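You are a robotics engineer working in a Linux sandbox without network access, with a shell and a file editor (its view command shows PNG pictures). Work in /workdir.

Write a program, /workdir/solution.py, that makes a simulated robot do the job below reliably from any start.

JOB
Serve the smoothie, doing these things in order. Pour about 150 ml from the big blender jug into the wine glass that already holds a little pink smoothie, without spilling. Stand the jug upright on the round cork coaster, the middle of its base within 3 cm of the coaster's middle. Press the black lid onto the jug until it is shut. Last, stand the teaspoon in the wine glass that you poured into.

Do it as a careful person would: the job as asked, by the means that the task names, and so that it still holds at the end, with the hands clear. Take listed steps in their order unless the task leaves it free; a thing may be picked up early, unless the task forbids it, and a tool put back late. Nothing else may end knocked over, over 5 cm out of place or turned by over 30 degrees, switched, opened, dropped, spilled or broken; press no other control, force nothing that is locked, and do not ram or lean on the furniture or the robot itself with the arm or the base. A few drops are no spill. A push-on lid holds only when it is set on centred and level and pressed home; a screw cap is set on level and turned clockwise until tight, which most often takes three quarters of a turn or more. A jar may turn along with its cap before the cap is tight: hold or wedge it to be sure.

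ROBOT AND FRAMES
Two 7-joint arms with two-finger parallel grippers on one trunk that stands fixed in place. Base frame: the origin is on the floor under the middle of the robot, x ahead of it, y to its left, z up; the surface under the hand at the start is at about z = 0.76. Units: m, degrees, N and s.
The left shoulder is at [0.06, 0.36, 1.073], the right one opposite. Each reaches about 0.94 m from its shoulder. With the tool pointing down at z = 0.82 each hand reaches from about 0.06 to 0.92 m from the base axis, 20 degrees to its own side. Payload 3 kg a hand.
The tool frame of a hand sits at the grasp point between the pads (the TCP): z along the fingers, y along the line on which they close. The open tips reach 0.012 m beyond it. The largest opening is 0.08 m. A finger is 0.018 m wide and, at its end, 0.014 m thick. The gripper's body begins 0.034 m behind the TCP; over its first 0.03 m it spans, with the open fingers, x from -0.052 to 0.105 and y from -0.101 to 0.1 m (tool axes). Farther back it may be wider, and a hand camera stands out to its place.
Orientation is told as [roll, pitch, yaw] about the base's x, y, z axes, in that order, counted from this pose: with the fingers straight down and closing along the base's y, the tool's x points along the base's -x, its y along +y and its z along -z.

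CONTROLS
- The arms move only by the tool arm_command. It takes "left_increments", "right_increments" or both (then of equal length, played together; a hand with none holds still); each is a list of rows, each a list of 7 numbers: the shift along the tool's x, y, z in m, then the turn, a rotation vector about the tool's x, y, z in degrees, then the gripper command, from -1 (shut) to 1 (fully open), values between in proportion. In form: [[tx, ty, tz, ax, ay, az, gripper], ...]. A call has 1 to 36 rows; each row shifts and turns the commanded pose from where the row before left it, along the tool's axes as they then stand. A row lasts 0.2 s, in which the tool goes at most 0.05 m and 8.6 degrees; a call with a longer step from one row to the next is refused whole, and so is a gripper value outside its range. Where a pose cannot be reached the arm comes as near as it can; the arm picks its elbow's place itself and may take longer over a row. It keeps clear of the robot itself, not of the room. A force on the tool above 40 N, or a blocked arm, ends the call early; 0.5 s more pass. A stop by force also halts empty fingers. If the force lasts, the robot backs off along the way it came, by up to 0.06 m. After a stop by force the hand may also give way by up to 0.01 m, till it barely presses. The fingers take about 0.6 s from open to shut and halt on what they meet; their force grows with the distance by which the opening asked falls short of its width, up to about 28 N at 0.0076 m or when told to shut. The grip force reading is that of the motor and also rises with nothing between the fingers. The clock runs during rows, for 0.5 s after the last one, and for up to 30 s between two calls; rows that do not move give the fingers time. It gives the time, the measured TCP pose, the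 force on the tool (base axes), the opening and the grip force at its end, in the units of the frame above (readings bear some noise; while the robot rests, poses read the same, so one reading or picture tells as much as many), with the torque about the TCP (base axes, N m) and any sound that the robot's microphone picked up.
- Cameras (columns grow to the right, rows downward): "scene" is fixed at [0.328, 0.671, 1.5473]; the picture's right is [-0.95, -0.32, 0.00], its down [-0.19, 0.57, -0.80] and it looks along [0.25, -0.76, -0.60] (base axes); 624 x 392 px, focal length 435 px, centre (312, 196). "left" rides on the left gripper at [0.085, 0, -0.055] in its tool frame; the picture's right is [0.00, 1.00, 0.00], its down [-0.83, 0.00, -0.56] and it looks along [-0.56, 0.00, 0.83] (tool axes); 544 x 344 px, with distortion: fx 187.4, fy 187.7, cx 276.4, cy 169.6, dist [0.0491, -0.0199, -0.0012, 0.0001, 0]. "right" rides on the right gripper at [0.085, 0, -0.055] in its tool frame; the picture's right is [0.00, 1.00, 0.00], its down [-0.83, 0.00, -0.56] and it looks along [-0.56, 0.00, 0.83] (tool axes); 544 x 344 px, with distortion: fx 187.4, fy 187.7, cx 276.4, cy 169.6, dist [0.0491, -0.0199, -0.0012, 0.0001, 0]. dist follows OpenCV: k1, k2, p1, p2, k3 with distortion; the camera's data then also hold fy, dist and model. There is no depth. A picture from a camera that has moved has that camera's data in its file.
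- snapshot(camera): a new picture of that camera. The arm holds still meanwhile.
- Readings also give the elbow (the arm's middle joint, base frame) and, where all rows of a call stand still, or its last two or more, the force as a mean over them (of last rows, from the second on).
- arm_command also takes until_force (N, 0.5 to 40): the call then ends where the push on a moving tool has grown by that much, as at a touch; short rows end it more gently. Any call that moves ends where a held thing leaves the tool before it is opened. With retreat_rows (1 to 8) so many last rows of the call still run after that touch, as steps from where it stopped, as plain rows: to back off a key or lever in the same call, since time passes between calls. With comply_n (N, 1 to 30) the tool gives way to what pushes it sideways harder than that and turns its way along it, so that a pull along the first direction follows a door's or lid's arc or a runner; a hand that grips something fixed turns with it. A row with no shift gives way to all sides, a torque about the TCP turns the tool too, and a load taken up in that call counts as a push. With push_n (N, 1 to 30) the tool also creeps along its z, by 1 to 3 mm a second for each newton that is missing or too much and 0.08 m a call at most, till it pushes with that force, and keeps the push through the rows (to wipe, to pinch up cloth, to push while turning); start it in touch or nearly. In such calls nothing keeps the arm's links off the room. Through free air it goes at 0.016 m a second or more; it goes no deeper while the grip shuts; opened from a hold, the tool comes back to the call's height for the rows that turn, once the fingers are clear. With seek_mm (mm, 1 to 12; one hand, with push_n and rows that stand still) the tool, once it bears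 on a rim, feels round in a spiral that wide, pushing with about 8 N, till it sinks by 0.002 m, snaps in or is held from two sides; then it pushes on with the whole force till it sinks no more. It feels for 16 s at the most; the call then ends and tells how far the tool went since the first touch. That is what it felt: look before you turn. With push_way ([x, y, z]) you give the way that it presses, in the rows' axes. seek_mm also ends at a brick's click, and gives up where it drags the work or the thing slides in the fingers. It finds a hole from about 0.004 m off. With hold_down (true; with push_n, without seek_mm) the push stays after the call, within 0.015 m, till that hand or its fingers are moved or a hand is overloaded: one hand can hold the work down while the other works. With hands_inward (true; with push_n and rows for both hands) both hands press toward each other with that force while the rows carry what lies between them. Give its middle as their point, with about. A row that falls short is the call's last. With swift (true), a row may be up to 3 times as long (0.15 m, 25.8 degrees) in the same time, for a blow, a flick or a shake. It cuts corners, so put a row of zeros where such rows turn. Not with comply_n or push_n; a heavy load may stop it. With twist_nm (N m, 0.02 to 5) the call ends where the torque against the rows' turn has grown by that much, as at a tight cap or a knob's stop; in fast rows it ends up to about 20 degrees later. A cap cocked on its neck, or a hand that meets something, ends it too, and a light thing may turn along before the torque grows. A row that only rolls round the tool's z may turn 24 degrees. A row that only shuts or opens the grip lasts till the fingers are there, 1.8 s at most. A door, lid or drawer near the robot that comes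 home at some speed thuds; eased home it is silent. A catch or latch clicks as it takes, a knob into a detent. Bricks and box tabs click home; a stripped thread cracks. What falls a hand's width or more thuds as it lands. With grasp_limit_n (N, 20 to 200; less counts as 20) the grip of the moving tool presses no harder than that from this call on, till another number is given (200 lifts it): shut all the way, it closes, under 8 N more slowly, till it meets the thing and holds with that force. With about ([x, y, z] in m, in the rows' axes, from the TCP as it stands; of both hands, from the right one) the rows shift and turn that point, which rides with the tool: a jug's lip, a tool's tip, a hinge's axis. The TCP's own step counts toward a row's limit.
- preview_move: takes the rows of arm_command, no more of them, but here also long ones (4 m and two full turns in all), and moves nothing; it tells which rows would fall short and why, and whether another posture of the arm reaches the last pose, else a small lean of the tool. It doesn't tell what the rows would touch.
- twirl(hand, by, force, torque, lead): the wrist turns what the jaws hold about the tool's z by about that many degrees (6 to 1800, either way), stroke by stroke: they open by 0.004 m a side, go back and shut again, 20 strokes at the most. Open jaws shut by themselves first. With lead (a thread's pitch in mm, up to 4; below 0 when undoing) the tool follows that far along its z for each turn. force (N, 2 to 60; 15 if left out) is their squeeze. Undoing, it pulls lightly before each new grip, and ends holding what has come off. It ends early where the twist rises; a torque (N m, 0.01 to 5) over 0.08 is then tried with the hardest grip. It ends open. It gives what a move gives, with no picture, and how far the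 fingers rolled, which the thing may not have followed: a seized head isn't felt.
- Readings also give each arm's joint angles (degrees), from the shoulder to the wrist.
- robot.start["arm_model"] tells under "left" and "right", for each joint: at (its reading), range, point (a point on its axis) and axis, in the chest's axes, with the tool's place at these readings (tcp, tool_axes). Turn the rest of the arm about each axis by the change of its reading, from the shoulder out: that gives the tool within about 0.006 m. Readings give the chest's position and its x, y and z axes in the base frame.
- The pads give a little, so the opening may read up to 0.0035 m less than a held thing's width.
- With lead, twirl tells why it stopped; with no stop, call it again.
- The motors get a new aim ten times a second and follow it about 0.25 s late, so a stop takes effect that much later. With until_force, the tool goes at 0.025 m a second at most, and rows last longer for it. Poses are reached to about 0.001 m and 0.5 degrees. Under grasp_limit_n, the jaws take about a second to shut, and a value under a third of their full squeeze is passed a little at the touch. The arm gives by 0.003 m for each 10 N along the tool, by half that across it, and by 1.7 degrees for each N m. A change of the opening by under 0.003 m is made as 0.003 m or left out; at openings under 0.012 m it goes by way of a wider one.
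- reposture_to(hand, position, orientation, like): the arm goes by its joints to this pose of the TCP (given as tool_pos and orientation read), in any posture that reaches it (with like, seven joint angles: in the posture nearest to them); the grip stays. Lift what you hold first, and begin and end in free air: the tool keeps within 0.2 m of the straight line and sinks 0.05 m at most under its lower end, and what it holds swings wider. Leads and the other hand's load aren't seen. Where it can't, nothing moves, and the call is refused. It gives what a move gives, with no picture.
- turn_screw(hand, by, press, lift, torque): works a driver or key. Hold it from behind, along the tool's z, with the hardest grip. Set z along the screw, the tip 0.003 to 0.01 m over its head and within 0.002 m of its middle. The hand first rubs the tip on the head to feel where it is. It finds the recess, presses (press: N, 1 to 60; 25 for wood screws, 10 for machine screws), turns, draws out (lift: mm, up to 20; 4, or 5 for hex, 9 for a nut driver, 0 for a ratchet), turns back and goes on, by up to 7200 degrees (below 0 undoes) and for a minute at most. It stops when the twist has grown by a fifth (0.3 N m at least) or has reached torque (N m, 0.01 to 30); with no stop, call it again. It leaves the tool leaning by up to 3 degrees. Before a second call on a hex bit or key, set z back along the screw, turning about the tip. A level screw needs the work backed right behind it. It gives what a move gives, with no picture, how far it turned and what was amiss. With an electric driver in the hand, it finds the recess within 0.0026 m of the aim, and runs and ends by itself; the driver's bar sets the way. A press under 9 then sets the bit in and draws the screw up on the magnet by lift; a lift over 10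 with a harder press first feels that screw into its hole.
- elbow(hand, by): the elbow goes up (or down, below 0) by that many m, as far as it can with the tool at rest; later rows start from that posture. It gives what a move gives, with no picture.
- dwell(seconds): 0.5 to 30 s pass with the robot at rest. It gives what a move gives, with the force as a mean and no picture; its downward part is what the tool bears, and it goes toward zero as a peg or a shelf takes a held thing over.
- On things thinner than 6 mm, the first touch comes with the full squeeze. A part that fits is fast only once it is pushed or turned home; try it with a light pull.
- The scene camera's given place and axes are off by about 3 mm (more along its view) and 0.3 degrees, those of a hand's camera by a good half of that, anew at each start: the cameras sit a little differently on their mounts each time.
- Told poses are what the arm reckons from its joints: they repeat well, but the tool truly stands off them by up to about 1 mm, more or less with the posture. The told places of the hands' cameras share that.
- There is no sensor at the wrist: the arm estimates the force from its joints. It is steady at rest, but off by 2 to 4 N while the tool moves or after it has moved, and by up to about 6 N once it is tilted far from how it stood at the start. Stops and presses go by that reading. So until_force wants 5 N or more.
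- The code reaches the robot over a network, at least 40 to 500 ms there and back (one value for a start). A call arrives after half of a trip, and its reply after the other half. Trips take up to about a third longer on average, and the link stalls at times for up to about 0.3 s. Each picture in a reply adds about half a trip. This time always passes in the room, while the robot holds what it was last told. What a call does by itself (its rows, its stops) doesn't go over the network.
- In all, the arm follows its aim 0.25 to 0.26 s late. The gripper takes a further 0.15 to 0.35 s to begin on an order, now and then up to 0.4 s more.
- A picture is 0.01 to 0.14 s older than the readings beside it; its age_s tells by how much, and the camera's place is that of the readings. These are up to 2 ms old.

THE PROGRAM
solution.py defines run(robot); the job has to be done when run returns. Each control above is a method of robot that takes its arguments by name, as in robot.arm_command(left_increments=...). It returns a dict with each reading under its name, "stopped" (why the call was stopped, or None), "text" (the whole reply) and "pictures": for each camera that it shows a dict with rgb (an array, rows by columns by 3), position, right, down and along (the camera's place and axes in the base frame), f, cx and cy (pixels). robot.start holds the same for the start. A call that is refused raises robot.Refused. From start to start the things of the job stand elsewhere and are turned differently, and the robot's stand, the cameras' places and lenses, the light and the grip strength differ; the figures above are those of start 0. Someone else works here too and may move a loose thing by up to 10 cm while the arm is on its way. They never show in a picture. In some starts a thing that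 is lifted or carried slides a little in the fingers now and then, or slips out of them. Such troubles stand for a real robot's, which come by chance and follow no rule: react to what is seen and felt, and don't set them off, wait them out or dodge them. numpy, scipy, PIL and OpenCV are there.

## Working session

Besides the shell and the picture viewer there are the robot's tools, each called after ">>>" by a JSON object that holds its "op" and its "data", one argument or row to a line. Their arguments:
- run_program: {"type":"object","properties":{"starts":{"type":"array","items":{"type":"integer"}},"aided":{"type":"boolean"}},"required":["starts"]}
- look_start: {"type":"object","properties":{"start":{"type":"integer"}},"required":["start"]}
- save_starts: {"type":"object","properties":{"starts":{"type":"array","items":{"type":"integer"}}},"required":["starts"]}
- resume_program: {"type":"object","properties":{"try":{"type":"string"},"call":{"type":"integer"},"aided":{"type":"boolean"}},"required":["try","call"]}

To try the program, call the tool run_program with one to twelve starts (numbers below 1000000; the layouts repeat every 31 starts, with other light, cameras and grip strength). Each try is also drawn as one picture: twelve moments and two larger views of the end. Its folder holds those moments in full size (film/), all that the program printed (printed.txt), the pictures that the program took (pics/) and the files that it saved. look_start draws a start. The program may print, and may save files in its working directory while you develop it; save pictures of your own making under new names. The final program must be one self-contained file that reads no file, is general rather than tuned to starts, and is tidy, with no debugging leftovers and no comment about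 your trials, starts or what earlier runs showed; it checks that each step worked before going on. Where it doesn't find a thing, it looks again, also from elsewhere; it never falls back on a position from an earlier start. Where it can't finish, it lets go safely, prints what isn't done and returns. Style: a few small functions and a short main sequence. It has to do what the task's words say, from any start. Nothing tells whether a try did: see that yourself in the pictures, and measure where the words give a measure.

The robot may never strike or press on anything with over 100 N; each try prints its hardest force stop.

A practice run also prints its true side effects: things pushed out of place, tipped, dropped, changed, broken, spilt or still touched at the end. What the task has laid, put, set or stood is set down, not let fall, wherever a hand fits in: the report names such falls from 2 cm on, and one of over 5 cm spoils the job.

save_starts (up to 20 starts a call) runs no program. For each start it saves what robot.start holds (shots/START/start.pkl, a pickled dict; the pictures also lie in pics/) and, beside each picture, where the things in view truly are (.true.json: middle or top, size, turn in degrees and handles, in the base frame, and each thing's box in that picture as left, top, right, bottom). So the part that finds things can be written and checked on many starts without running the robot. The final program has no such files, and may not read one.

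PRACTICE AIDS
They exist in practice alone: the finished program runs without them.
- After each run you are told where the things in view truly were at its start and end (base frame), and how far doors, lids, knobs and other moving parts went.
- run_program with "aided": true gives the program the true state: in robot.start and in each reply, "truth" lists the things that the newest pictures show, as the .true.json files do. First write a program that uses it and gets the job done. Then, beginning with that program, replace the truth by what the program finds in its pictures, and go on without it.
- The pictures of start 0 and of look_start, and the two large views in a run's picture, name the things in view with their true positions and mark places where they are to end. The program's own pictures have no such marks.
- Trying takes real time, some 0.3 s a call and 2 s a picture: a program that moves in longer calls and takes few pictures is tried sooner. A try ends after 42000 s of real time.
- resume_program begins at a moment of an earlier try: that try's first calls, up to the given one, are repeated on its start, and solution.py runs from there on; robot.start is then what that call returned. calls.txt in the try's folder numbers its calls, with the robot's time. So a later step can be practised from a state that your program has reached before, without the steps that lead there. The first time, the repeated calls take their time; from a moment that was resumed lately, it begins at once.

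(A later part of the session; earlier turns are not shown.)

```bash
cd /workdir; ls; ls src dev; wc -l src/*; ls runs | tail -12; tail -60 runs/052_start160/full.txt | cut -c1-220
```

```text
__pycache__
dev
mk.sh
pics
runs
shots
solution.py
src
start0
v
dev:
aid.py
aid_all.py
aid_jug.py
base.py
cam.py
dry.py
e1.py
e10.py
e11.py
e12.py
e13.py
e2.py
e3.py
e4.py
e5.py
e6.py
e7.py
e8.py
e9.py
ed.py
ex.py
g0.py
g1.py
g10.py
g2.py
g3.py
g4.py
g5.py
g6.py
g7.py
g8.py
g9.py
g9_0.pkl
g9_1.pkl
gc.pkl
gdata.pkl
gdata.py
gk.pkl
gr.npy
j1.py
j2.py
j3.py
j4.py
j5.py
j6.py
j7.py
jugdata.py
kin.py
l1.py
lab.py
layouts.py
log.py
mont.py
moved.py
offsets.json
p1.py
p10.py
p11.py
p12.py
p13.py
p14.py
p15.py
p16.py
p17.py
p18.py
p19.py
p2.py
p3.py
p4.py
p5.py
p6.py
p7.py
p8.py
p9.py
peek.py
plan0.py
plan1.py
plot.py
pour1.py
quiet.py
s1.py
s2.py
s3.py
s4.py
show.sh
src_old
t_all.py
t_cal.py
t_cal2.py
t_col.py
t_follow.py
t_jug.py
t_level.py
t_plan.py
t_round.py
t_wood.py
tab.py
tab2.py
v1.py
v2.py
v3.py
v4.py
v5.py
v6.py
v7.py
v8.py
v9.py
x1.py
x10.py
x11.py
x12.py
x13.py
x14.py
x2.py
x20.py
x21.py
x22.py
x3.py
x4.py
x5.py
x6.py
x7.py
x8.py
x9.py

src:
00_head.py
10_view.py
20_arm.py
30_round.py
35_jug.py
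40_steps.py
  106 src/00_head.py
  103 src/10_view.py
  182 src/20_arm.py
  115 src/30_round.py
  124 src/35_jug.py
  629 src/40_steps.py
 1259 total
048_start65
049_start65
050_start65
050_start70
051_start129
051_start136
051_start139
051_start151
052_start160
052_start163
052_start167
052_start182
  221 486.0 attempt>shut_jug>take_lid>close_in>approach>come>ease>feel>command l 36 p [0.5245, 0.3019, 1.0006] q [-2, -8, 9, 139, 2, 49, 30] F [1.1, 1.0, 0.0] w 0.0797 0.0  
  222 491.1 attempt>shut_jug>take_lid>close_in>approach>come>ease>feel>command l 22 p [0.5245, 0.3025, 0.8903] q [-2, 5, 8, 144, -1, 32, 32] F [0.4, 0.4, -0.1] w 0.0797 0.0  
      find_lid fit 0.64  [0.525 0.3   0.76 ] 0
  224 493.0 attempt>shut_jug>take_lid>go>command l 1 p [0.5248, 0.2996, 0.8741] q [-1, 7, 8, 144, -2, 30, 33] F [2.0, 1.7, -0.8] w 0.0797 0.1  
  225 496.6 attempt>shut_jug>take_lid>ease>feel>command l 16 p [0.53, 0.3006, 0.8174] q [0, 17, 7, 142, -5, 21, 35] F [1.1, 1.9, -0.3] w 0.0797 0.0 STOP stopped in row 15 (left hand): the arm was blocked (forearm on some
  226 498.0 attempt>shut_jug>take_lid>ease>go>command l 3 p [0.5244, 0.2993, 0.8734] q [-1, 7, 8, 144, -2, 29, 33] F [1.7, 0.4, -0.5] w 0.0797 0.1  
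Trouble: the left hand met something on its way.
  227 499.0 attempt>free_hands>park>come>rise>go>command r 1 p [0.4259, -0.1002, 1.1799] q [4, -32, 20, 136, 35, 64, -70] F [1.7, 1.1, -3.3] w 0.0663 0.0  
  228 501.5 attempt>free_hands>park>come>swing r 0 p [0.4004, -0.479, 1.2204] q [-19, -36, 0, 130, 0, 85, -39] F [-0.4, 0.1, -2.3] w 0.0663 0.1  
  229 502.9 attempt>free_hands>let_go>jaws>command l 1 p [0.5246, 0.2998, 0.8737] q [-1, 7, 8, 144, -2, 29, 32] F [2.4, -0.3, -0.1] w 0.0597 0.0  
  230 504.5 attempt>free_hands>let_go>go>command l 4 p [0.5249, 0.2996, 0.9437] q [-1, -2, 8, 142, 1, 40, 30] F [1.6, 1.3, -0.8] w 0.0597 0.0  
  231 507.2 attempt>free_hands>park>come>rise>go>command l 6 p [0.5267, 0.3, 1.1799] q [-1, -16, 7, 120, 2, 76, 29] F [0.5, 0.7, -1.0] w 0.0597 0.1  
  232 509.7 attempt>free_hands>park>come>swing l 0 p [0.4003, 0.4801, 1.2196] q [-18, -36, -1, 131, 0, 85, -39] F [1.7, 1.1, 0.0] w 0.0597 0.0  
  233 512.3 attempt>shut_jug>sight_rim>come>swing r 0 p [0.426, -0.1008, 1.1803] q [4, -32, 21, 136, 36, 64, -71] F [2.2, 0.1, -0.3] w 0.0663 0.0  
  234 513.5 attempt>shut_jug>sight_rim>come>go>command r 2 p [0.4255, -0.1, 1.1396] q [4, -30, 22, 141, 38, 58, -73] F [2.5, -1.1, -0.1] w 0.0663 0.1  
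  235 516.7 attempt>shut_jug>sight_rim>come>swing l 0 p [0.4673, 0.1367, 1.1797] q [22, -18, 6, 121, 2, 76, 27] F [-0.1, 0.3, -0.1] w 0.0597 0.1  
  236 518.1 attempt>shut_jug>sight_rim>come>go>command l 3 p [0.4669, 0.1369, 1.0968] q [22, -16, 6, 132, 2, 64, 27] F [0.5, 1.1, 0.4] w 0.0597 0.1  
      jug_in_place fit 0.57  [0.467 0.137 0.766] -14
  239 521.5 attempt>shut_jug>take_lid>park>come>rise>go>command l 3 p [0.467, 0.1359, 1.1794] q [22, -18, 6, 121, 2, 76, 27] F [0.7, 0.3, -0.1] w 0.0597 0.2  
  240 524.0 attempt>shut_jug>take_lid>park>come>swing l 0 p [0.4, 0.48, 1.2196] q [-18, -36, -1, 131, 0, 85, -39] F [0.7, 0.6, 0.2] w 0.0597 0.2  
  241 525.6 attempt>shut_jug>take_lid>jaws>command l 1 p [0.4003, 0.4796, 1.2197] q [-18, -36, -1, 131, 0, 85, -39] F [0.5, 0.4, 0.1] w 0.0797 0.0  
      find_lid fit 0.57  [0.525 0.302 0.76 ] 0
  243 529.6 attempt>shut_jug>take_lid>close_in>approach>come>swing l 0 p [0.5249, 0.3013, 1.1801] q [-2, -17, 8, 121, 2, 76, 29] F [0.8, 0.5, 0.2] w 0.0797 0.1  
  244 537.6 attempt>shut_jug>take_lid>close_in>approach>come>ease>feel>command l 36 p [0.5243, 0.3015, 1.0038] q [-2, -9, 9, 139, 2, 50, 30] F [0.6, 0.2, 0.5] w 0.0797 0.0  
  245 543.0 attempt>shut_jug>take_lid>close_in>approach>come>ease>feel>command l 23 p [0.5242, 0.3016, 0.8914] q [-2, 5, 9, 144, -2, 32, 32] F [0.9, 1.5, 0.2] w 0.0797 0.1  
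      find_lid fit 0.63  [0.525 0.3   0.76 ] 0
  247 544.5 attempt>shut_jug>take_lid>go>command l 1 p [0.5257, 0.2997, 0.8745] q [-2, 7, 9, 143, -2, 29, 33] F [0.8, 0.8, -0.5] w 0.0797 0.1  
  248 548.1 attempt>shut_jug>take_lid>ease>feel>command l 16 p [0.5287, 0.3009, 0.8157] q [0, 17, 7, 142, -6, 20, 36] F [1.3, 1.5, -0.4] w 0.0797 0.1 STOP stopped in row 14 (left hand): the arm was blocked (forearm on so
  249 549.5 attempt>shut_jug>take_lid>ease>go>command l 3 p [0.5256, 0.2993, 0.8738] q [-1, 7, 8, 144, -2, 29, 33] F [1.0, 0.5, -0.4] w 0.0797 0.1  
Trouble: the left hand met something on its way.
  250 550.6 attempt>free_hands>park>come>rise>go>command r 2 p [0.4249, -0.1, 1.1806] q [4, -32, 20, 136, 35, 64, -70] F [0.8, -0.3, -1.6] w 0.0663 0.1  
  251 552.4 attempt>free_hands>park>come>swing r 0 p [0.3995, -0.4809, 1.2199] q [-19, -36, -1, 131, 0, 85, -39] F [0.7, 0.9, -1.2] w 0.0663 0.1  
  252 553.8 attempt>free_hands>let_go>jaws>command l 1 p [0.5257, 0.2994, 0.8738] q [-1, 7, 8, 144, -3, 29, 33] F [0.9, 0.5, -0.6] w 0.0597 0.0  
  253 555.4 attempt>free_hands>let_go>go>command l 4 p [0.5253, 0.2994, 0.9442] q [-1, -2, 9, 142, 0, 40, 31] F [1.6, 1.8, -0.5] w 0.0597 0.1  
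  254 557.5 attempt>free_hands>park>come>rise>go>command l 6 p [0.5252, 0.3007, 1.18] q [-1, -17, 8, 121, 2, 76, 30] F [1.6, 1.5, 0.0] w 0.0597 0.1  
  255 560.1 attempt>free_hands>park>come>swing l 0 p [0.4, 0.4807, 1.2199] q [-18, -36, -1, 130, 0, 85, -39] F [3.0, 1.3, 0.6] w 0.0597 0.0  
  256 561.9 attempt>shut_jug>sight_rim>come>swing r 0 p [0.425, -0.1, 1.18] q [4, -32, 21, 136, 36, 64, -71] F [0.6, 1.3, -2.2] w 0.0663 0.0  
  257 563.1 attempt>shut_jug>sight_rim>come>go>command r 2 p [0.426, -0.1003, 1.1404] q [5, -30, 22, 141, 38, 58, -73] F [0.3, 0.3, 0.1] w 0.0663 0.1  
  258 565.6 attempt>shut_jug>sight_rim>come>swing l 0 p [0.467, 0.1365, 1.1798] q [23, -18, 5, 122, 2, 76, 27] F [1.0, 0.3, -0.3] w 0.0597 0.0  
  259 567.1 attempt>shut_jug>sight_rim>come>go>command l 3 p [0.4673, 0.1366, 1.0965] q [22, -15, 6, 132, 2, 64, 28] F [0.9, 0.9, -0.8] w 0.0597 0.0  
      jug_in_place fit 0.57  [0.468 0.136 0.766] -14
  262 569.9 attempt>shut_jug>take_lid>park>come>rise>go>command l 3 p [0.4664, 0.1366, 1.1799] q [22, -18, 6, 121, 2, 76, 28] F [2.3, 0.9, -1.0] w 0.0597 0.1  
  263 572.5 attempt>shut_jug>take_lid>park>come>swing l 0 p [0.4002, 0.4805, 1.2196] q [-18, -36, -1, 131, 0, 85, -39] F [-0.2, -0.1, -0.1] w 0.0597 0.1  
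  264 573.9 attempt>shut_jug>take_lid>jaws>command l 1 p [0.3993, 0.4806, 1.2194] q [-18, -36, -1, 131, 0, 85, -39] F [-0.1, 0.1, -0.2] w 0.0797 0.1  
      find_lid fit 0.57  [0.524 0.302 0.76 ] 0
  266 577.1 attempt>shut_jug>take_lid>close_in>approach>come>swing l 0 p [0.5242, 0.3017, 1.1796] q [-2, -17, 8, 121, 2, 76, 29] F [0.9, -0.1, -1.8] w 0.0797 0.1  
  267 585.1 attempt>shut_jug>take_lid>close_in>approach>come>ease>feel>command l 36 p [0.5244, 0.3023, 0.9997] q [-1, -8, 8, 139, 2, 49, 30] F [1.5, -0.5, 1.0] w 0.0797 0.0  
  268 590.3 attempt>shut_jug>take_lid>close_in>approach>come>ease>feel>command l 22 p [0.5241, 0.3021, 0.8901] q [-1, 5, 8, 144, -1, 32, 32] F [1.9, 0.3, -0.3] w 0.0797 0.1  
      find_lid fit 0.63  [0.525 0.3   0.76 ] 0
  270 591.9 attempt>shut_jug>take_lid>go>command l 1 p [0.5254, 0.3003, 0.875] q [-1, 7, 8, 144, -2, 29, 33] F [1.2, 1.0, 1.1] w 0.0797 0.1  
  271 596.5 attempt>shut_jug>take_lid>ease>feel>command l 17 p [0.5266, 0.3084, 0.824] q [-1, 15, 6, 144, -5, 21, 34] F [1.2, 1.2, -1.9] w 0.0797 0.1 STOP stopped in row 16 (left hand): the arm was blocked (forearm on so
  272 598.0 attempt>shut_jug>take_lid>ease>go>command l 3 p [0.5247, 0.3004, 0.8754] q [-1, 7, 8, 144, -2, 29, 33] F [2.0, 1.0, 0.0] w 0.0797 0.2  
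Trouble: the left hand met something on its way.
  273 599.0 attempt>free_hands>park>come>rise>go>command r 1 p [0.4266, -0.1006, 1.1796] q [4, -32, 20, 136, 35, 64, -70] F [1.2, 0.5, -0.9] w 0.0663 0.0  
  274 600.9 attempt>free_hands>park>come>swing r 0 p [0.4003, -0.4808, 1.2198] q [-18, -36, -1, 131, 0, 85, -39] F [0.6, -0.6, -1.8] w 0.0663 0.0  
  275 602.3 attempt>free_hands>let_go>jaws>command l 1 p [0.5249, 0.3004, 0.8753] q [-1, 7, 8, 143, -2, 30, 33] F [1.1, 0.7, -0.3] w 0.0597 0.0  
  276 603.9 attempt>free_hands>let_go>go>command l 4 p [0.5249, 0.3008, 0.9454] q [-1, -2, 8, 142, 0, 40, 31] F [2.0, 0.4, -2.4] w 0.0597 0.1  
  277 605.9 attempt>free_hands>park>come>rise>go>command l 6 p [0.5248, 0.3005, 1.1798] q [-1, -17, 7, 121, 2, 76, 30] F [1.0, 0.7, -1.1] w 0.0597 0.0  
  278 608.6 attempt>free_hands>park>come>swing l 0 p [0.3994, 0.4804, 1.22] q [-18, -36, -1, 131, 0, 85, -39] F [2.0, -0.3, -0.2] w 0.0597 0.0  
Not done: pressing the lid on; standing the spoon in the glass.
```

```bash
cd /workdir; cat src/00_head.py src/10_view.py src/20_arm.py
```

```text
"""Serve the smoothie: pour 150 ml, stand the jug on the coaster, shut it, put the spoon in the glass.

The right hand turns the jug on the table, and then lends its camera while the left hand
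pours. Things are found by laying outlines of their known shapes over the pictures.
"""
from contextlib import suppress

import cv2
import numpy as np
from scipy.interpolate import CubicSpline
from scipy.ndimage import binary_opening, distance_transform_edt, map_coordinates
from scipy.spatial.transform import Rotation

TABLE = 0.76
X, Y, UP = np.eye(3)
SHOULDER = {"left": np.array([0.06, 0.36, 1.073]), "right": np.array([0.06, -0.36, 1.073])}


class Failed(Exception):
    """A step that could not be done."""


# ---------------------------------------------------------------- geometry

class Pose:
    """A place and three axes (as columns), or a stack of such."""

    def __init__(self, at, axes):
        self.at, self.axes = np.asarray(at, float), np.asarray(axes, float)

    @property
    def heading(self):
        return heading_of(self.axes[:, 1]) - 90

    @property
    def tilt(self):
        return np.degrees(np.arccos(min(1.0, self.axes[2, 2])))

    @property
    def lean(self):
        """The turn, about its own axes, by which it is off the upright."""
        return np.degrees(np.cross(self.axes[2], UP) / np.sinc(self.tilt / 180))

    def place(self, points):
        return self.at[..., None, :] + points @ self.axes.swapaxes(-1, -2)

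    def __matmul__(self, other):
        return Pose(self.at + (self.axes @ other.at[..., None])[..., 0], self.axes @ other.axes)

    def __add__(self, shift):
        return Pose(self.at + shift, self.axes)

    def inverse(self):
        return Pose(-self.at @ self.axes, self.axes.T)

    def backed(self, distance):
        return self + -distance * self.axes[:, 2]

    def gap(self, other):
        """Distance and angle to another pose."""
        turning = Rotation.from_matrix(self.axes.T @ other.axes)
        return np.linalg.norm(other.at - self.at), np.degrees(turning.magnitude())


def unit(v):
    return v / np.linalg.norm(v, axis=-1, keepdims=True)


def turn(degrees):
    """The rotation for a rotation vector."""
    return Rotation.from_rotvec(degrees, degrees=True).as_matrix()


def toward(degrees):
    """Level unit vectors with these headings."""
    a = np.radians(degrees)
    return np.stack([np.cos(a), np.sin(a), np.zeros_like(a)], -1)


def heading_of(v):
    return np.degrees(np.arctan2(v[..., 1], v[..., 0]))


def wrapped(degrees, around=0.0):
    return around + (degrees - around + 180) % 360 - 180


def at_height(point, z):
    return np.array([point[0], point[1], z])


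def apart(a, b):
    """Distance between two places, seen from above."""
    return np.linalg.norm((a - b)[..., :2], axis=-1)


def standing(at, heading, tilt=0.0):
    """The pose of a thing that points along `heading` and leans that way by `tilt`."""
    return Pose(at, turn(heading * UP) @ turn(tilt * Y))


def down(at, heading=0.0, tip=0.0):
    """The tool's pose with the fingers down, tipped by `tip` toward `heading`, where its camera looks."""
    return Pose(at, turn(heading * UP) @ turn((180 - tip) * Y))


# ---------------------------------------------------------------- pictures

PINK, BLUE, DARK, PALE = range(4)
ROUND = toward(np.arange(0.0, 360.0, 10.0))
COMPASS = ROUND[:, :2].astype(np.float32)
TABLE_GRID = np.mgrid[0.3:1.05:0.01, -0.55:0.5:0.01, TABLE:TABLE:1j].reshape(3, -1).T


class View:
    """A picture whose pinkness, blueness, darkness and paleness can be read at points of the room."""

    def __init__(self, picture, shift=0.0):
        self.picture = picture
        self.eye = np.array(picture["position"]) + shift
        self.axes = np.array([picture[k] for k in ("right", "down", "along")]).T
        r, g, b = cv2.split(cv2.GaussianBlur(picture["rgb"].astype(np.float32), (0, 0), 0.7))
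        total = r + g + b + 30
        self.colours = cv2.merge([(r + b - 2 * g) / total, (b - (r + g) / 2) / total, -np.log(total) / 5, np.log(b + 20)])

    def pixels(self, points):
        c = self.picture
        x, y, z = np.moveaxis(((points - self.eye) @ self.axes).astype(np.float32), -1, 0)
        z = np.maximum(z, np.hypot(x, y) / 2)
        x, y = x / z, y / z
        k1, k2, p1, p2, k3 = (float(k) for k in c.get("dist", [0] * 5))
        r2 = x * x + y * y
        radial = 1 + r2 * (k1 + r2 * (k2 + r2 * k3))
        u = x * radial + 2 * p1 * x * y + p2 * (r2 + 2 * x * x)
        v = y * radial + 2 * p2 * x * y + p1 * (r2 + 2 * y * y)
        return np.stack([c["f"] * u + c["cx"], c.get("fy", c["f"]) * v + c["cy"]], -1).astype(np.float32) - 0.5

    def sample(self, pixels):
        """The colours at these pixels; NaN where nothing can be seen."""
        grid = pixels.reshape(len(pixels), -1, 2)
        seen = cv2.remap(self.colours, grid, None, cv2.INTER_LINEAR, borderValue=(np.nan,) * 4)
        return seen.reshape(*pixels.shape[:-1], 4)

    def read(self, points):
        return self.sample(self.pixels(points))

    def across_outline(self, body, share):
        """The colours inside and outside the outline of a convex body, by this share of its size."""
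        pixels = self.pixels(body)
        corners = np.take_along_axis(pixels, (COMPASS @ pixels.swapaxes(1, 2)).argmax(-1)[..., None], 1)
        middle = corners.mean(1, keepdims=True)
        spokes = (corners + np.roll(corners, 1, 1)) / 2 - middle
        return self.sample(middle + spokes * (1 - share)), self.sample(middle + spokes * (1 + share))

    def bare(self, points):
        """Whether there is nothing but the table's wood behind each of these points."""
        table = self.read(TABLE_GRID[None])[0]
        wood = np.median(table[table[:, BLUE] <= np.nanpercentile(table[:, BLUE], 25)], 0)
        bare = (likeness(self.colours, wood[PINK], wood[BLUE], 0.05) > 0.37).astype(np.uint8)
        bare = cv2.erode(cv2.dilate(bare, np.ones((3, 3))), np.ones((5, 5)))
        return cv2.remap(bare, self.pixels(points).reshape(len(points), -1, 2), None, cv2.INTER_NEAREST).reshape(points.shape[:-1]) > 0

    def hide(self, corners):
        outline = cv2.convexHull(self.pixels(corners).round().astype(np.int32))
        cv2.fillConvexPoly(self.colours, outline, (np.nan,) * 4)

    def hide_gripper(self, tool, width):
        for side in (-1, 1):
            finger = [[x, side * (width / 2 + y), z] for x in (-0.012, 0.012)
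                      for y, z in ((-0.002, 0.014), (0.016, 0.014), (-0.002, -0.012), (0.012, -0.036), (0.03, -0.03))]
            self.hide(tool.place(np.array(finger)))
        self.colours[-32:] = np.nan


def likeness(colours, pink, blue, slack):
    return np.exp(-((colours[..., PINK] - pink) ** 2 + (colours[..., BLUE] - blue) ** 2) / slack ** 2)


def vote(values, scale):
    """Mean of soft votes from -1 to 1 along the last axis; unseen points abstain."""
    return np.nan_to_num(np.tanh(values / scale)).mean(-1)


def search(score, start, spread, rounds=8, count=250):
    """The best parameters near `start` and their score: each round of draws is shaped like the best of the last."""
    draws = np.random.default_rng(0)
    best = np.array(start, float)
    steps = spread * draws.uniform(-1, 1, (count, len(best)))
    for _ in range(rounds):
        top = steps[np.argsort(score(best + steps))[-count // 8:]]
        best += top.mean(0)
        steps = draws.normal(size=(count, len(top))) @ (top - top.mean(0) / 2) / np.sqrt(len(top))
    return best, score(best[None])[0]


def camera_shift(picture, tool, width):
    """How far a hand's camera sits off its told place (tool axes), from the edges of the pads."""
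    view = View(picture)
    steps = np.linspace(-0.007, 0.007, 8)
    edge = np.array([[0.0083, 0.0095, s + 0.0027] for s in steps] + [[s - 0.0007, 0.008, -0.0063] for s in steps])

    def score(shifts):
        def dark(outward):
            one = edge + (width / 2 + outward) * Y
            return view.read(tool.place(np.r_[one, one * [1, -1, 1]] - shifts[:, None]))[..., DARK]
        return vote(dark(-0.0008) - dark(0.0008), 0.2)
    return search(score, np.zeros(3), [0.006] * 3, count=800)[0]


# ---------------------------------------------------------------- arms

CLEAR = 1.18  # a height of the tool from which all on the table is out of its way
# The outline of a hand with its camera, seen along the fingers.
HAND = np.array([[x, y, 0] for x, half in ((-0.052, 0.03), (-0.035, 0.101), (0.035, 0.101), (0.07, 0.025), (0.105, 0.025))
                 for y in np.linspace(-half, half, 9)])


class Arm:
    def __init__(self, robot, side):
        self.robot, self.side = robot, side
        self.sign = 1 if side == "right" else -1  # the arms are mirror images
        self.opening = 0.08
        self.hold = self.put_back = None
        self.heard, self.overviews = "", []
        self.note(robot.start)
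        self.shift = camera_shift(robot.start["pictures"][side], self.pose, self.width)

    def note(self, reply):
        turned = Rotation.from_euler("xyz", reply[self.side + "_orientation"], degrees=True)
        self.pose = Pose(reply[self.side + "_tool_pos"], turned.as_matrix() @ turn(180 * Y))
        self.width = reply[self.side + "_gripper_width"]
        self.heard += reply.get("heard") or ""
        return reply

    @property
    def holding(self):
        return self.hold is not None and self.width > 0.001

    def command(self, rows, **options):
        grip = self.opening / 0.04 - 1
        rows = [[float(v) for v in (*row, grip)] for row in rows]
        for first in range(0, len(rows), 36):
            reply = self.note(self.robot.arm_command(**{self.side + "_increments": rows[first:first + 36]}, **options))
            if reply["stopped"]:
                break
        return reply

    def rows(self, way, pace):
        """Rows through these poses; at pace 1 a row covers up to 0.04 m and 8 degrees."""
        rows = []
        for here, there in zip([self.pose] + way, way):
            distance, angle = here.gap(there)
            count = int(max(distance / 0.04, angle / 8) / pace) + 1
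            turning = Rotation.from_matrix(here.axes.T @ there.axes).as_rotvec(degrees=True) / count
            rows += [[*(there.at - here.at) @ here.axes @ turn(k * turning) / count, *turning] for k in range(count)]
        return rows

    def go(self, *way, pace=1.0):
        """Move through these poses, and make sure that the last one is reached."""
        for leg in (way, way[-1:], way[-1:]):
            distance, angle = self.pose.gap(way[-1])
            if len(leg) == 1 and distance < 0.002 and angle < 0.8:
                return
            if stopped := self.command(self.rows(list(leg), pace))["stopped"]:
                raise Failed(f"the {self.side} hand was {stopped}")
        distance, angle = self.pose.gap(way[-1])
        if distance > 0.015 or angle > 5:
            raise Failed(f"the {self.side} hand can't reach where it should")

    def feel(self, goal, force):
        """Move gently toward a pose; tells whether a touch ended the move."""
        return bool(self.command(self.rows([goal], 0.125), until_force=force)["stopped"])

    def ease(self, goal):
        """Move gently to a pose that should be free, and go back if it isn't."""
        start = self.pose
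        if self.feel(goal, 11):
            self.go(start, pace=0.5)
            raise Failed(f"the {self.side} hand met something on its way")

    def aloft(self, pose, z):
        """A pose raised to at least this height, and drawn in to where the arm gets up there."""
        if pose.at[2] >= z:
            return pose
        beyond = max(0.0, self.reach(pose.at) - 0.7 + 0.55 * (z - CLEAR))
        return Pose(at_height(pose.at, z) - beyond * toward(self.bearing(pose.at)), pose.axes)

    def rise(self, z=CLEAR):
        if self.pose.at[2] < z - 0.01:
            self.go(self.aloft(self.pose, z))

    def come(self, goal, z=CLEAR):
        """Go to a pose: straight if it is near, else up, over by the joints, and down."""
        distance, angle = self.pose.gap(goal)
        if distance > 0.11 or angle > 45:
            self.rise(z)
            over = self.aloft(goal, z)
            if not self.swing(over):
                middle = self.aloft(down(at_height(over.at, TABLE), self.mid_heading(over.at)), over.at[2])
                for pose in (middle, over):
                    self.swing(pose) or self.go(pose)
        if goal.at[2] < CLEAR - 0.1:
            self.ease(goal)
        self.go(goal, pace=0.7)

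    def swing(self, goal):
        """Go to a pose by the joints; tells whether a way was found."""
        angles = Rotation.from_matrix(goal.axes @ turn(180 * Y)).as_euler("xyz", degrees=True)
        with suppress(self.robot.Refused):
            return self.note(self.robot.reposture_to(hand=self.side, position=goal.at.tolist(),
                                                     orientation=angles.tolist(), like=self.posture(goal)))

    def posture(self, goal):
        """Rough joint angles for a pose, with the elbow up and the wrist not flipped."""
        if goal.axes[2, 2] > -0.05 and goal.axes[2, 0] > 0:
            return [43 + self.sign * self.bearing(goal.at), 20, -17, 120, -90, 76, 10]
        roll = self.sign * (self.bearing(goal.at) - goal.heading)
        return [self.sign * self.bearing(goal.at), 0, 0, 100, 0, 90, wrapped(roll, -45)]

    def mid_heading(self, place):
        """The hand's heading over a place with the wrist in the middle of its range."""
        return self.bearing(place) + 45 * self.sign

    def can_head(self, heading, place):
        """The heading nearest to this one that the wrist can take over a place."""
        middle = self.mid_heading(place)
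        return np.clip(wrapped(heading, middle), middle - 155, middle + 155)

    def park(self, watch=None):
        """Get out of the other arm's way, with the camera turned to a place if one is given."""
        spot = np.array([0.4, -0.48 * self.sign, 1.22])
        self.come(down(spot, 20 * self.sign) if watch is None else down(spot, heading_of(watch - spot), 12))

    def jaws(self, opening):
        self.opening = opening
        self.command([np.zeros(6)])

    def take(self, thing, widths, put_back):
        """Shut the fingers on a thing; note how it sits in them, and how to get rid of it safely."""
        self.jaws(0)
        if not widths[0] < self.width < widths[1]:
            raise Failed(f"the {self.side} hand's fingers did not shut on what they should")
        self.hold, self.put_back = self.pose.inverse() @ thing, put_back

    def carry(self, *way, pace=1.0):
        """Move the held thing through these poses."""
        self.go(*[thing @ self.hold.inverse() for thing in way], pace=pace)

    def let_go(self, opening=0.06):
        """Open the fingers and draw them back."""
        self.jaws(opening)
        self.hold = None
        self.go(self.pose.backed(0.07), pace=0.5)

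    def lay_down(self, pose):
        """Bring what is held down from above, till it touches or the tool is at this pose, and let go."""
        self.come(Pose(at_height(pose.at, CLEAR), pose.axes), CLEAR + 0.05)
        self.feel(pose, 6)
        self.let_go()

    def look(self):
        picture = self.robot.snapshot(camera=self.side)["pictures"][self.side]
        view = View(picture, self.pose.axes @ self.shift)
        view.hide_gripper(self.pose, self.width)
        if self.pose.at[2] > 1.04 and self.hold is None:
            self.overviews.append(view)
        return view

    def bearing(self, place):
        return heading_of(place - SHOULDER[self.side])

    def reach(self, place):
        return apart(place, SHOULDER[self.side])

    def watching(self, place, bearing, distance, z, tip):
        """A pose for looking at a place from this bearing, drawn in to where the arm gets."""
        spot = place + distance * toward(bearing)
        spot -= max(0.0, self.reach(spot) - 0.76 - tip / 800) * toward(self.bearing(spot))
        return down(at_height(spot, z), heading_of(place - spot), tip)

    def roomiest(self, place, heading, slack, posts):
        """The pose over a place, within `slack` of a heading, that best clears posts (place, radius), and its room."""
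        headings = self.can_head(np.arange(0.0, 360.0, 3.0), place)
        skews = abs(wrapped(headings - heading))
        hands = down(place, headings[:, None]).place(HAND)
        room = np.min([apart(hands, at).min(1) - radius for at, radius in posts], 0)
        room = np.minimum(room, 0.02) - (skews > slack)
        best = np.argmax(room - skews / 5000)
        return down(place, headings[best]), room[best]
```

```bash
cd /workdir; cat src/30_round.py src/35_jug.py
```

```text
# ---------------------------------------------------------------- finding the round things

# Inner radius of the wine glass by height over the table, from the bottom of its bowl to its mouth.
BOWL_HEIGHTS = np.array([94, 100, 108, 116, 125, 135, 145, 155, 165, 180, 200]) / 1000
BOWL_RADII = np.array([0, 19, 27.5, 32.3, 35.3, 36.9, 37.3, 37, 36.3, 34.7, 32.3]) / 1000
A_LITTLE = 0.118  # the level in the glass before pouring


def rings(radii, heights):
    """Points on circles round the z axis."""
    points = np.asarray(radii)[..., None, None] * ROUND + np.asarray(heights)[..., None, None] * UP
    return points.reshape(*points.shape[:-3], -1, 3)


def outline_score(views, body, judge, share):
    """A function that tells, for places of a convex body, what the judge makes of the colours across its outline."""
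    return lambda at: np.mean([np.nan_to_num(judge(*view.across_outline(at[:, None] + body, share))).mean(-1)
                               for view in views], 0)


def fit_round(views, body, match, edge):
    """Where on the table a round body fits best, and how well: first by its colours, then by its edge."""
    rough = TABLE_GRID[outline_score(views, body, match, 0.25)(TABLE_GRID).argmax()]
    at = search(outline_score(views, body, edge, 0.07), rough, [0.01, 0.01, 0], count=100)[0]
    return at, outline_score(views, body, match, 0.15)(at[None])[0]


def smoothie_body(level):
    heights = BOWL_HEIGHTS[0] + (np.asarray(level)[..., None] - BOWL_HEIGHTS[0]) * np.linspace(0, 1, 6) ** 2
    return rings(np.interp(heights, BOWL_HEIGHTS, BOWL_RADII), heights)


def pink_edge(inside, outside):
    return np.tanh((inside - outside)[..., PINK] / 0.2)


def pale_edge(inside, outside):
    return np.tanh((inside - outside)[..., PALE] / 0.15)


def blue_edge(inside, outside):
    return np.tanh((inside - outside)[..., BLUE] / 0.04)


def believed(pose, fit, least):
    return pose if fit > least else None


def pink_spot(inside, outside):
    return likeness(inside, 0.16, -0.03, 0.12) * (outside[..., PINK] < 0.08) - (outside[..., PINK] > 0.12)


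def find_glass(views, level):
    """The glass: a spot of the smoothie's colour and shape, in a clear bowl, which red fruit lacks."""
    spot = outline_score(views, smoothie_body(level), pink_spot, 0.3)
    bowl = outline_score(views, smoothie_body(0.2), blue_edge, 0.12)

    def score(places):
        return 0.75 * spot(places) + 0.25 * bowl(places)
    rough = TABLE_GRID[score(TABLE_GRID).argmax()]
    at = search(outline_score(views, smoothie_body(level), pink_edge, 0.07), rough, [0.01, 0.01, 0], count=100)[0]
    return believed(standing(at, 0), score(at[None])[0], 0.65)


def find_coaster(views):
    def match(inside, outside):
        even = likeness(inside - np.roll(inside, 7, -2), 0.0, 0.0, 0.02)
        return even * likeness(inside, 0.0, -0.14, 0.08) * blue_edge(inside, outside)
    at, fit = fit_round(views, rings([0.05], [0.005]), match, blue_edge)
    return believed(standing(at + 0.006 * UP, 0), fit, 0.27)


def find_lid(views):
    def edge(inside, outside):
        return np.tanh((inside - outside)[..., DARK] / 0.14)

    def match(inside, outside):
        return likeness(inside, 0.0, 0.0, 0.1) * edge(inside, outside)
    at, fit = fit_round(views, rings([0.0735, 0.0735], [0.016, 0.022]), match, edge)
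    return believed(standing(at, 0), fit, 0.3)


def find_glassware(views, glass):
    """Where other clear glasses stand: a tumbler shows by its dark rim, an empty wine glass by its pale bowl."""
    def rim(view):
        inside, on, outside = (view.read(places[:, None] + rings([r], [0.15]))[..., DARK] for r in (0.024, 0.031, 0.038))
        return vote(on - np.maximum(inside, outside), 0.03)

    places = np.mgrid[0.35:0.95:0.004, -0.52:0.2:0.004, TABLE:TABLE:1j].reshape(3, -1).T
    places = places[apart(places, glass.at) > 0.07]
    tumbler = np.mean([rim(view) for view in views], 0)
    bowl = outline_score(views, smoothie_body(0.2), blue_edge, 0.12)(places)
    print("GLASSWARE %.2f %.2f" % (tumbler.max(), bowl.max()), places[tumbler.argmax()], places[bowl.argmax()])  # DEBUG
    return [places[fit.argmax()] for fit, least in ((tumbler, 0.2), (bowl, 0.7)) if fit.max() > least]


def measure_glass(view, glass, level):
    """The glass's exact place and the level in it, seen from the side; None if it isn't about there."""
    def score(trials):
        body = smoothie_body(trials[:, 3]) + trials[:, None, :3]
        return np.nan_to_num(pink_edge(*view.across_outline(body, 0.06))).mean(-1)
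    *at, level = search(score, [*glass.at, level], [0.008, 0.008, 0, 0.03], rounds=9)[0]
    fit = outline_score([view], smoothie_body(level), pink_spot, 0.25)(np.array([at]))[0]
    return believed((standing(at, 0), level), fit, 0.55)


def smoothie_at(view, glass, level):
    """Whether the smoothie's surface shows where the glass is thought to be."""
    pink = view.read(glass.at + rings([0.012, 0.024], [level, level])[None])[..., PINK]
    return (pink > 0.1).sum() > 2 * (pink <= 0.1).sum()


def millilitres(level):
    heights = np.linspace(BOWL_HEIGHTS[0], level, 200)
    return 1e6 * np.pi * np.mean(np.interp(heights, BOWL_HEIGHTS, BOWL_RADII) ** 2) * (level - heights[0])


# ---------------------------------------------------------------- finding the jug and the spoon

def handle_line():
    knots = np.array([[-72, -95, -114, -120, -118, -113.5, -102.5, -84.5, -62], [0] * 9,
                      [204, 205.5, 193, 168, 140, 114, 93.5, 79, 72]]).T / 1000
    return CubicSpline(np.arange(9), knots)(np.linspace(0, 8, 25))


# The jug's parts as tubes, with the spout along x: middle line, radii, and the colour that shows the edge.
WALL = np.linspace(0.045, 0.215, 18)
HANDLE = (handle_line(), 0.0105, PALE)
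JUG = [(WALL[:, None] * UP, 0.0516 + 0.091 * WALL, PALE),
       (WALL[:13, None] * UP, 0.045 + 0.091 * WALL[:13], PINK),
       (0.07 * ROUND[2:-1] + 0.222 * UP, 0.004, PALE),
       (0.036 * ROUND[::2] + 0.016 * UP, 0.016, DARK), HANDLE]
LID = [(0.0705 * ROUND + 0.019 * UP, 0.003, DARK)]


def tube_outline(centres, radii, eye):
    """Points on the outline of a tube as seen from `eye`, and their outward normals."""
    steps, radii = np.gradient(centres, axis=0), np.broadcast_to(radii, len(centres))[:, None]
    axis, slope = unit(steps), -np.gradient(radii, axis=0) / np.linalg.norm(steps, axis=1, keepdims=True)
    along = ((eye - centres) * axis).sum(1, keepdims=True)
    across = eye - centres - along * axis
    facing = (radii - slope * along) / np.linalg.norm(across, axis=1, keepdims=True)
    sideways = np.sqrt(np.maximum(0, 1 - slope ** 2 - facing ** 2)) * np.cross(axis, unit(across))
    normals = slope * axis + facing * unit(across) + np.array([sideways, -sideways])
    return (centres + radii * normals).reshape(-1, 3), normals.reshape(-1, 3) * np.tile(sideways.any(1), 2)[:, None]


def edge_score(views, tubes, near, blur):
    """A function that tells, for poses close to `near`, how well the tubes' outlines lie on edges."""
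    probes = []
    for view in views:
        eye = near.inverse().place(view.eye[None])[0]
        for centres, radii, colour in tubes:
            points, normals = tube_outline(centres, radii, eye)
            steps = normals * np.maximum(blur, np.linalg.norm(points - eye, axis=1, keepdims=True) / 200)
            probes.append((view, points - steps, points + steps, colour))

    def score(poses):
        return np.mean([vote((view.read(poses.place(inner)) - view.read(poses.place(outer)))[..., colour], 0.05)
                        for view, inner, outer, colour in probes], 0)
    return score


def adjust(views, tubes, pose, pivot, spread):
    """Fit a pose by shifts along and turns about a pivot's axes, each of about that spread; tells the fit too."""
    def moved(shares):
        change = shares * spread
        return pivot @ Pose(change[..., :3], turn(change[..., 3:])) @ (pivot.inverse() @ pose)

    best = np.zeros(6)
    for blur, reach in ((0.005, 1.0), (0.0025, 0.5), (0.001, 0.25)):
        edges = edge_score(views, tubes, moved(best), blur)
        best, fit = search(lambda shares: edges(moved(shares)) - 0.003 * (shares ** 2).sum(-1), best, reach, 7, 200)
    return moved(best), fit


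def fit_jug(views, guess):
    return adjust(views, JUG, guess, guess, [0.008, 0.008, 0, 0, 0, 6])


def find_jug(views, was=None):
    """The standing jug, at a pink body or where it was: first its wall is fitted, then its handle.

    A handle on the far side is doubted, as streaks of smoothie on the wall look like one.
    """
    def fit_at(place):
        at = adjust(views, JUG[:-1], standing(place, 0), standing(place, 0), [0.012, 0.012, 0, 0, 0, 0])[0].at
        turned = [standing(at, heading) for heading in np.arange(-180, 180, 1.5)]
        fits = [edge_score(views, [HANDLE], jug, 0.002)(Pose(at[None], jug.axes[None]))
                - 0.2 * (jug.axes[:, 0] @ unit((views[0].eye - at) * [1, 1, 0]) > 0.7) for jug in turned]
        return fit_jug(views, turned[np.argmax(fits)])

    places = TABLE_GRID + (was.at[2] - TABLE if was else 0) * UP
    pink = places[np.argmax(outline_score(views, rings([0.05, 0.058], [0.05, 0.14]), pink_edge, 0.25)(places)
                            + outline_score(views, rings([0.056, 0.074], [0.05, 0.222]), pale_edge, 0.06)(places))]
    return believed(*max(map(fit_at, [pink, was.at] if was else [pink]), key=lambda found: found[1]), 0.4)


def follow_jug(views, tool, was):
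    """The held jug's pose: about as it was, or slid along its handle, or swung down from the top of that."""
    swung = standing(was.at, was.heading, 48)
    guesses = [was] + [Pose(tool.at - jug.axes @ HANDLE[0][point], jug.axes)
                       for jug, point in ((was, 6), (was, 9), (was, 12), (swung, 7))]
    poses, fits = zip(*[adjust(views, JUG, guess, tool, [0.01, 0.003, 0.006, 10, 10, 10]) for guess in guesses])
    print("      follow", np.round(fits, 2))  # DEBUG
    return poses[np.argmax(np.add(fits, [0.02, 0, 0, 0, 0]))]


# The spoon from the tip of its bowl to the end of its handle, which points along x.
SPOON_LINE = np.linspace(-0.066, 0.068, 28)[:, None] * X + 0.008 * UP
SPOON_RADII = np.interp(SPOON_LINE[:, 0], [-0.07, -0.06, -0.045, -0.032, -0.018, 0.01, 0.065],
                        [0.003, 0.011, 0.0145, 0.012, 0.003, 0.0025, 0.0045])


def find_spoon(views):
    """The lying spoon: a grey bowl on the wood, with a grey handle that has wood on both sides."""
    def grey(inside, outside):
        return likeness(outside, -0.03, -0.2, 0.1) * np.tanh((inside - outside)[..., BLUE] / 0.08)

    def bowl(inside, outside):
        return likeness(inside, 0.0, -0.02, 0.12) * grey(inside, outside)

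    def laid(trials):
        """The poses for trials that give the place of the bowl and the heading."""
        return Pose(trials * [1, 1, 0] + TABLE * UP + 0.045 * toward(trials[..., 2]), turn(trials[..., 2:] * UP))

    def score(trials):
        poses, margin, fits = laid(trials), (SPOON_RADII + 0.007)[:, None] * Y, []
        for view in views:
            middle, one, other = (view.read(poses.place(SPOON_LINE + side * margin)) for side in (0, -1, 1))
            fits.append(np.nan_to_num(np.minimum(grey(middle, one), grey(middle, other))).mean(-1))
        return np.mean(fits, 0) * on_bowl(trials * [1, 1, 0] + TABLE * UP)

    on_bowl = outline_score(views, rings([0.012, 0.012], [0.003, 0.009]) * [1.5, 1.5, 1], bowl, 0.6)
    trials = np.array([[x, y, heading] for x, y, _ in TABLE_GRID[np.argsort(on_bowl(TABLE_GRID))[-60:]]
                       for heading in range(0, 360, 4)])
    best, fit = search(score, trials[score(trials).argmax()], [0.008, 0.008, 6])
    spoon = adjust(views, [(SPOON_LINE, SPOON_RADII, BLUE)], laid(best), laid(best), [0.008, 0.004, 0, 0, 0, 4])[0]
    return believed(spoon, fit, 0.28)
```

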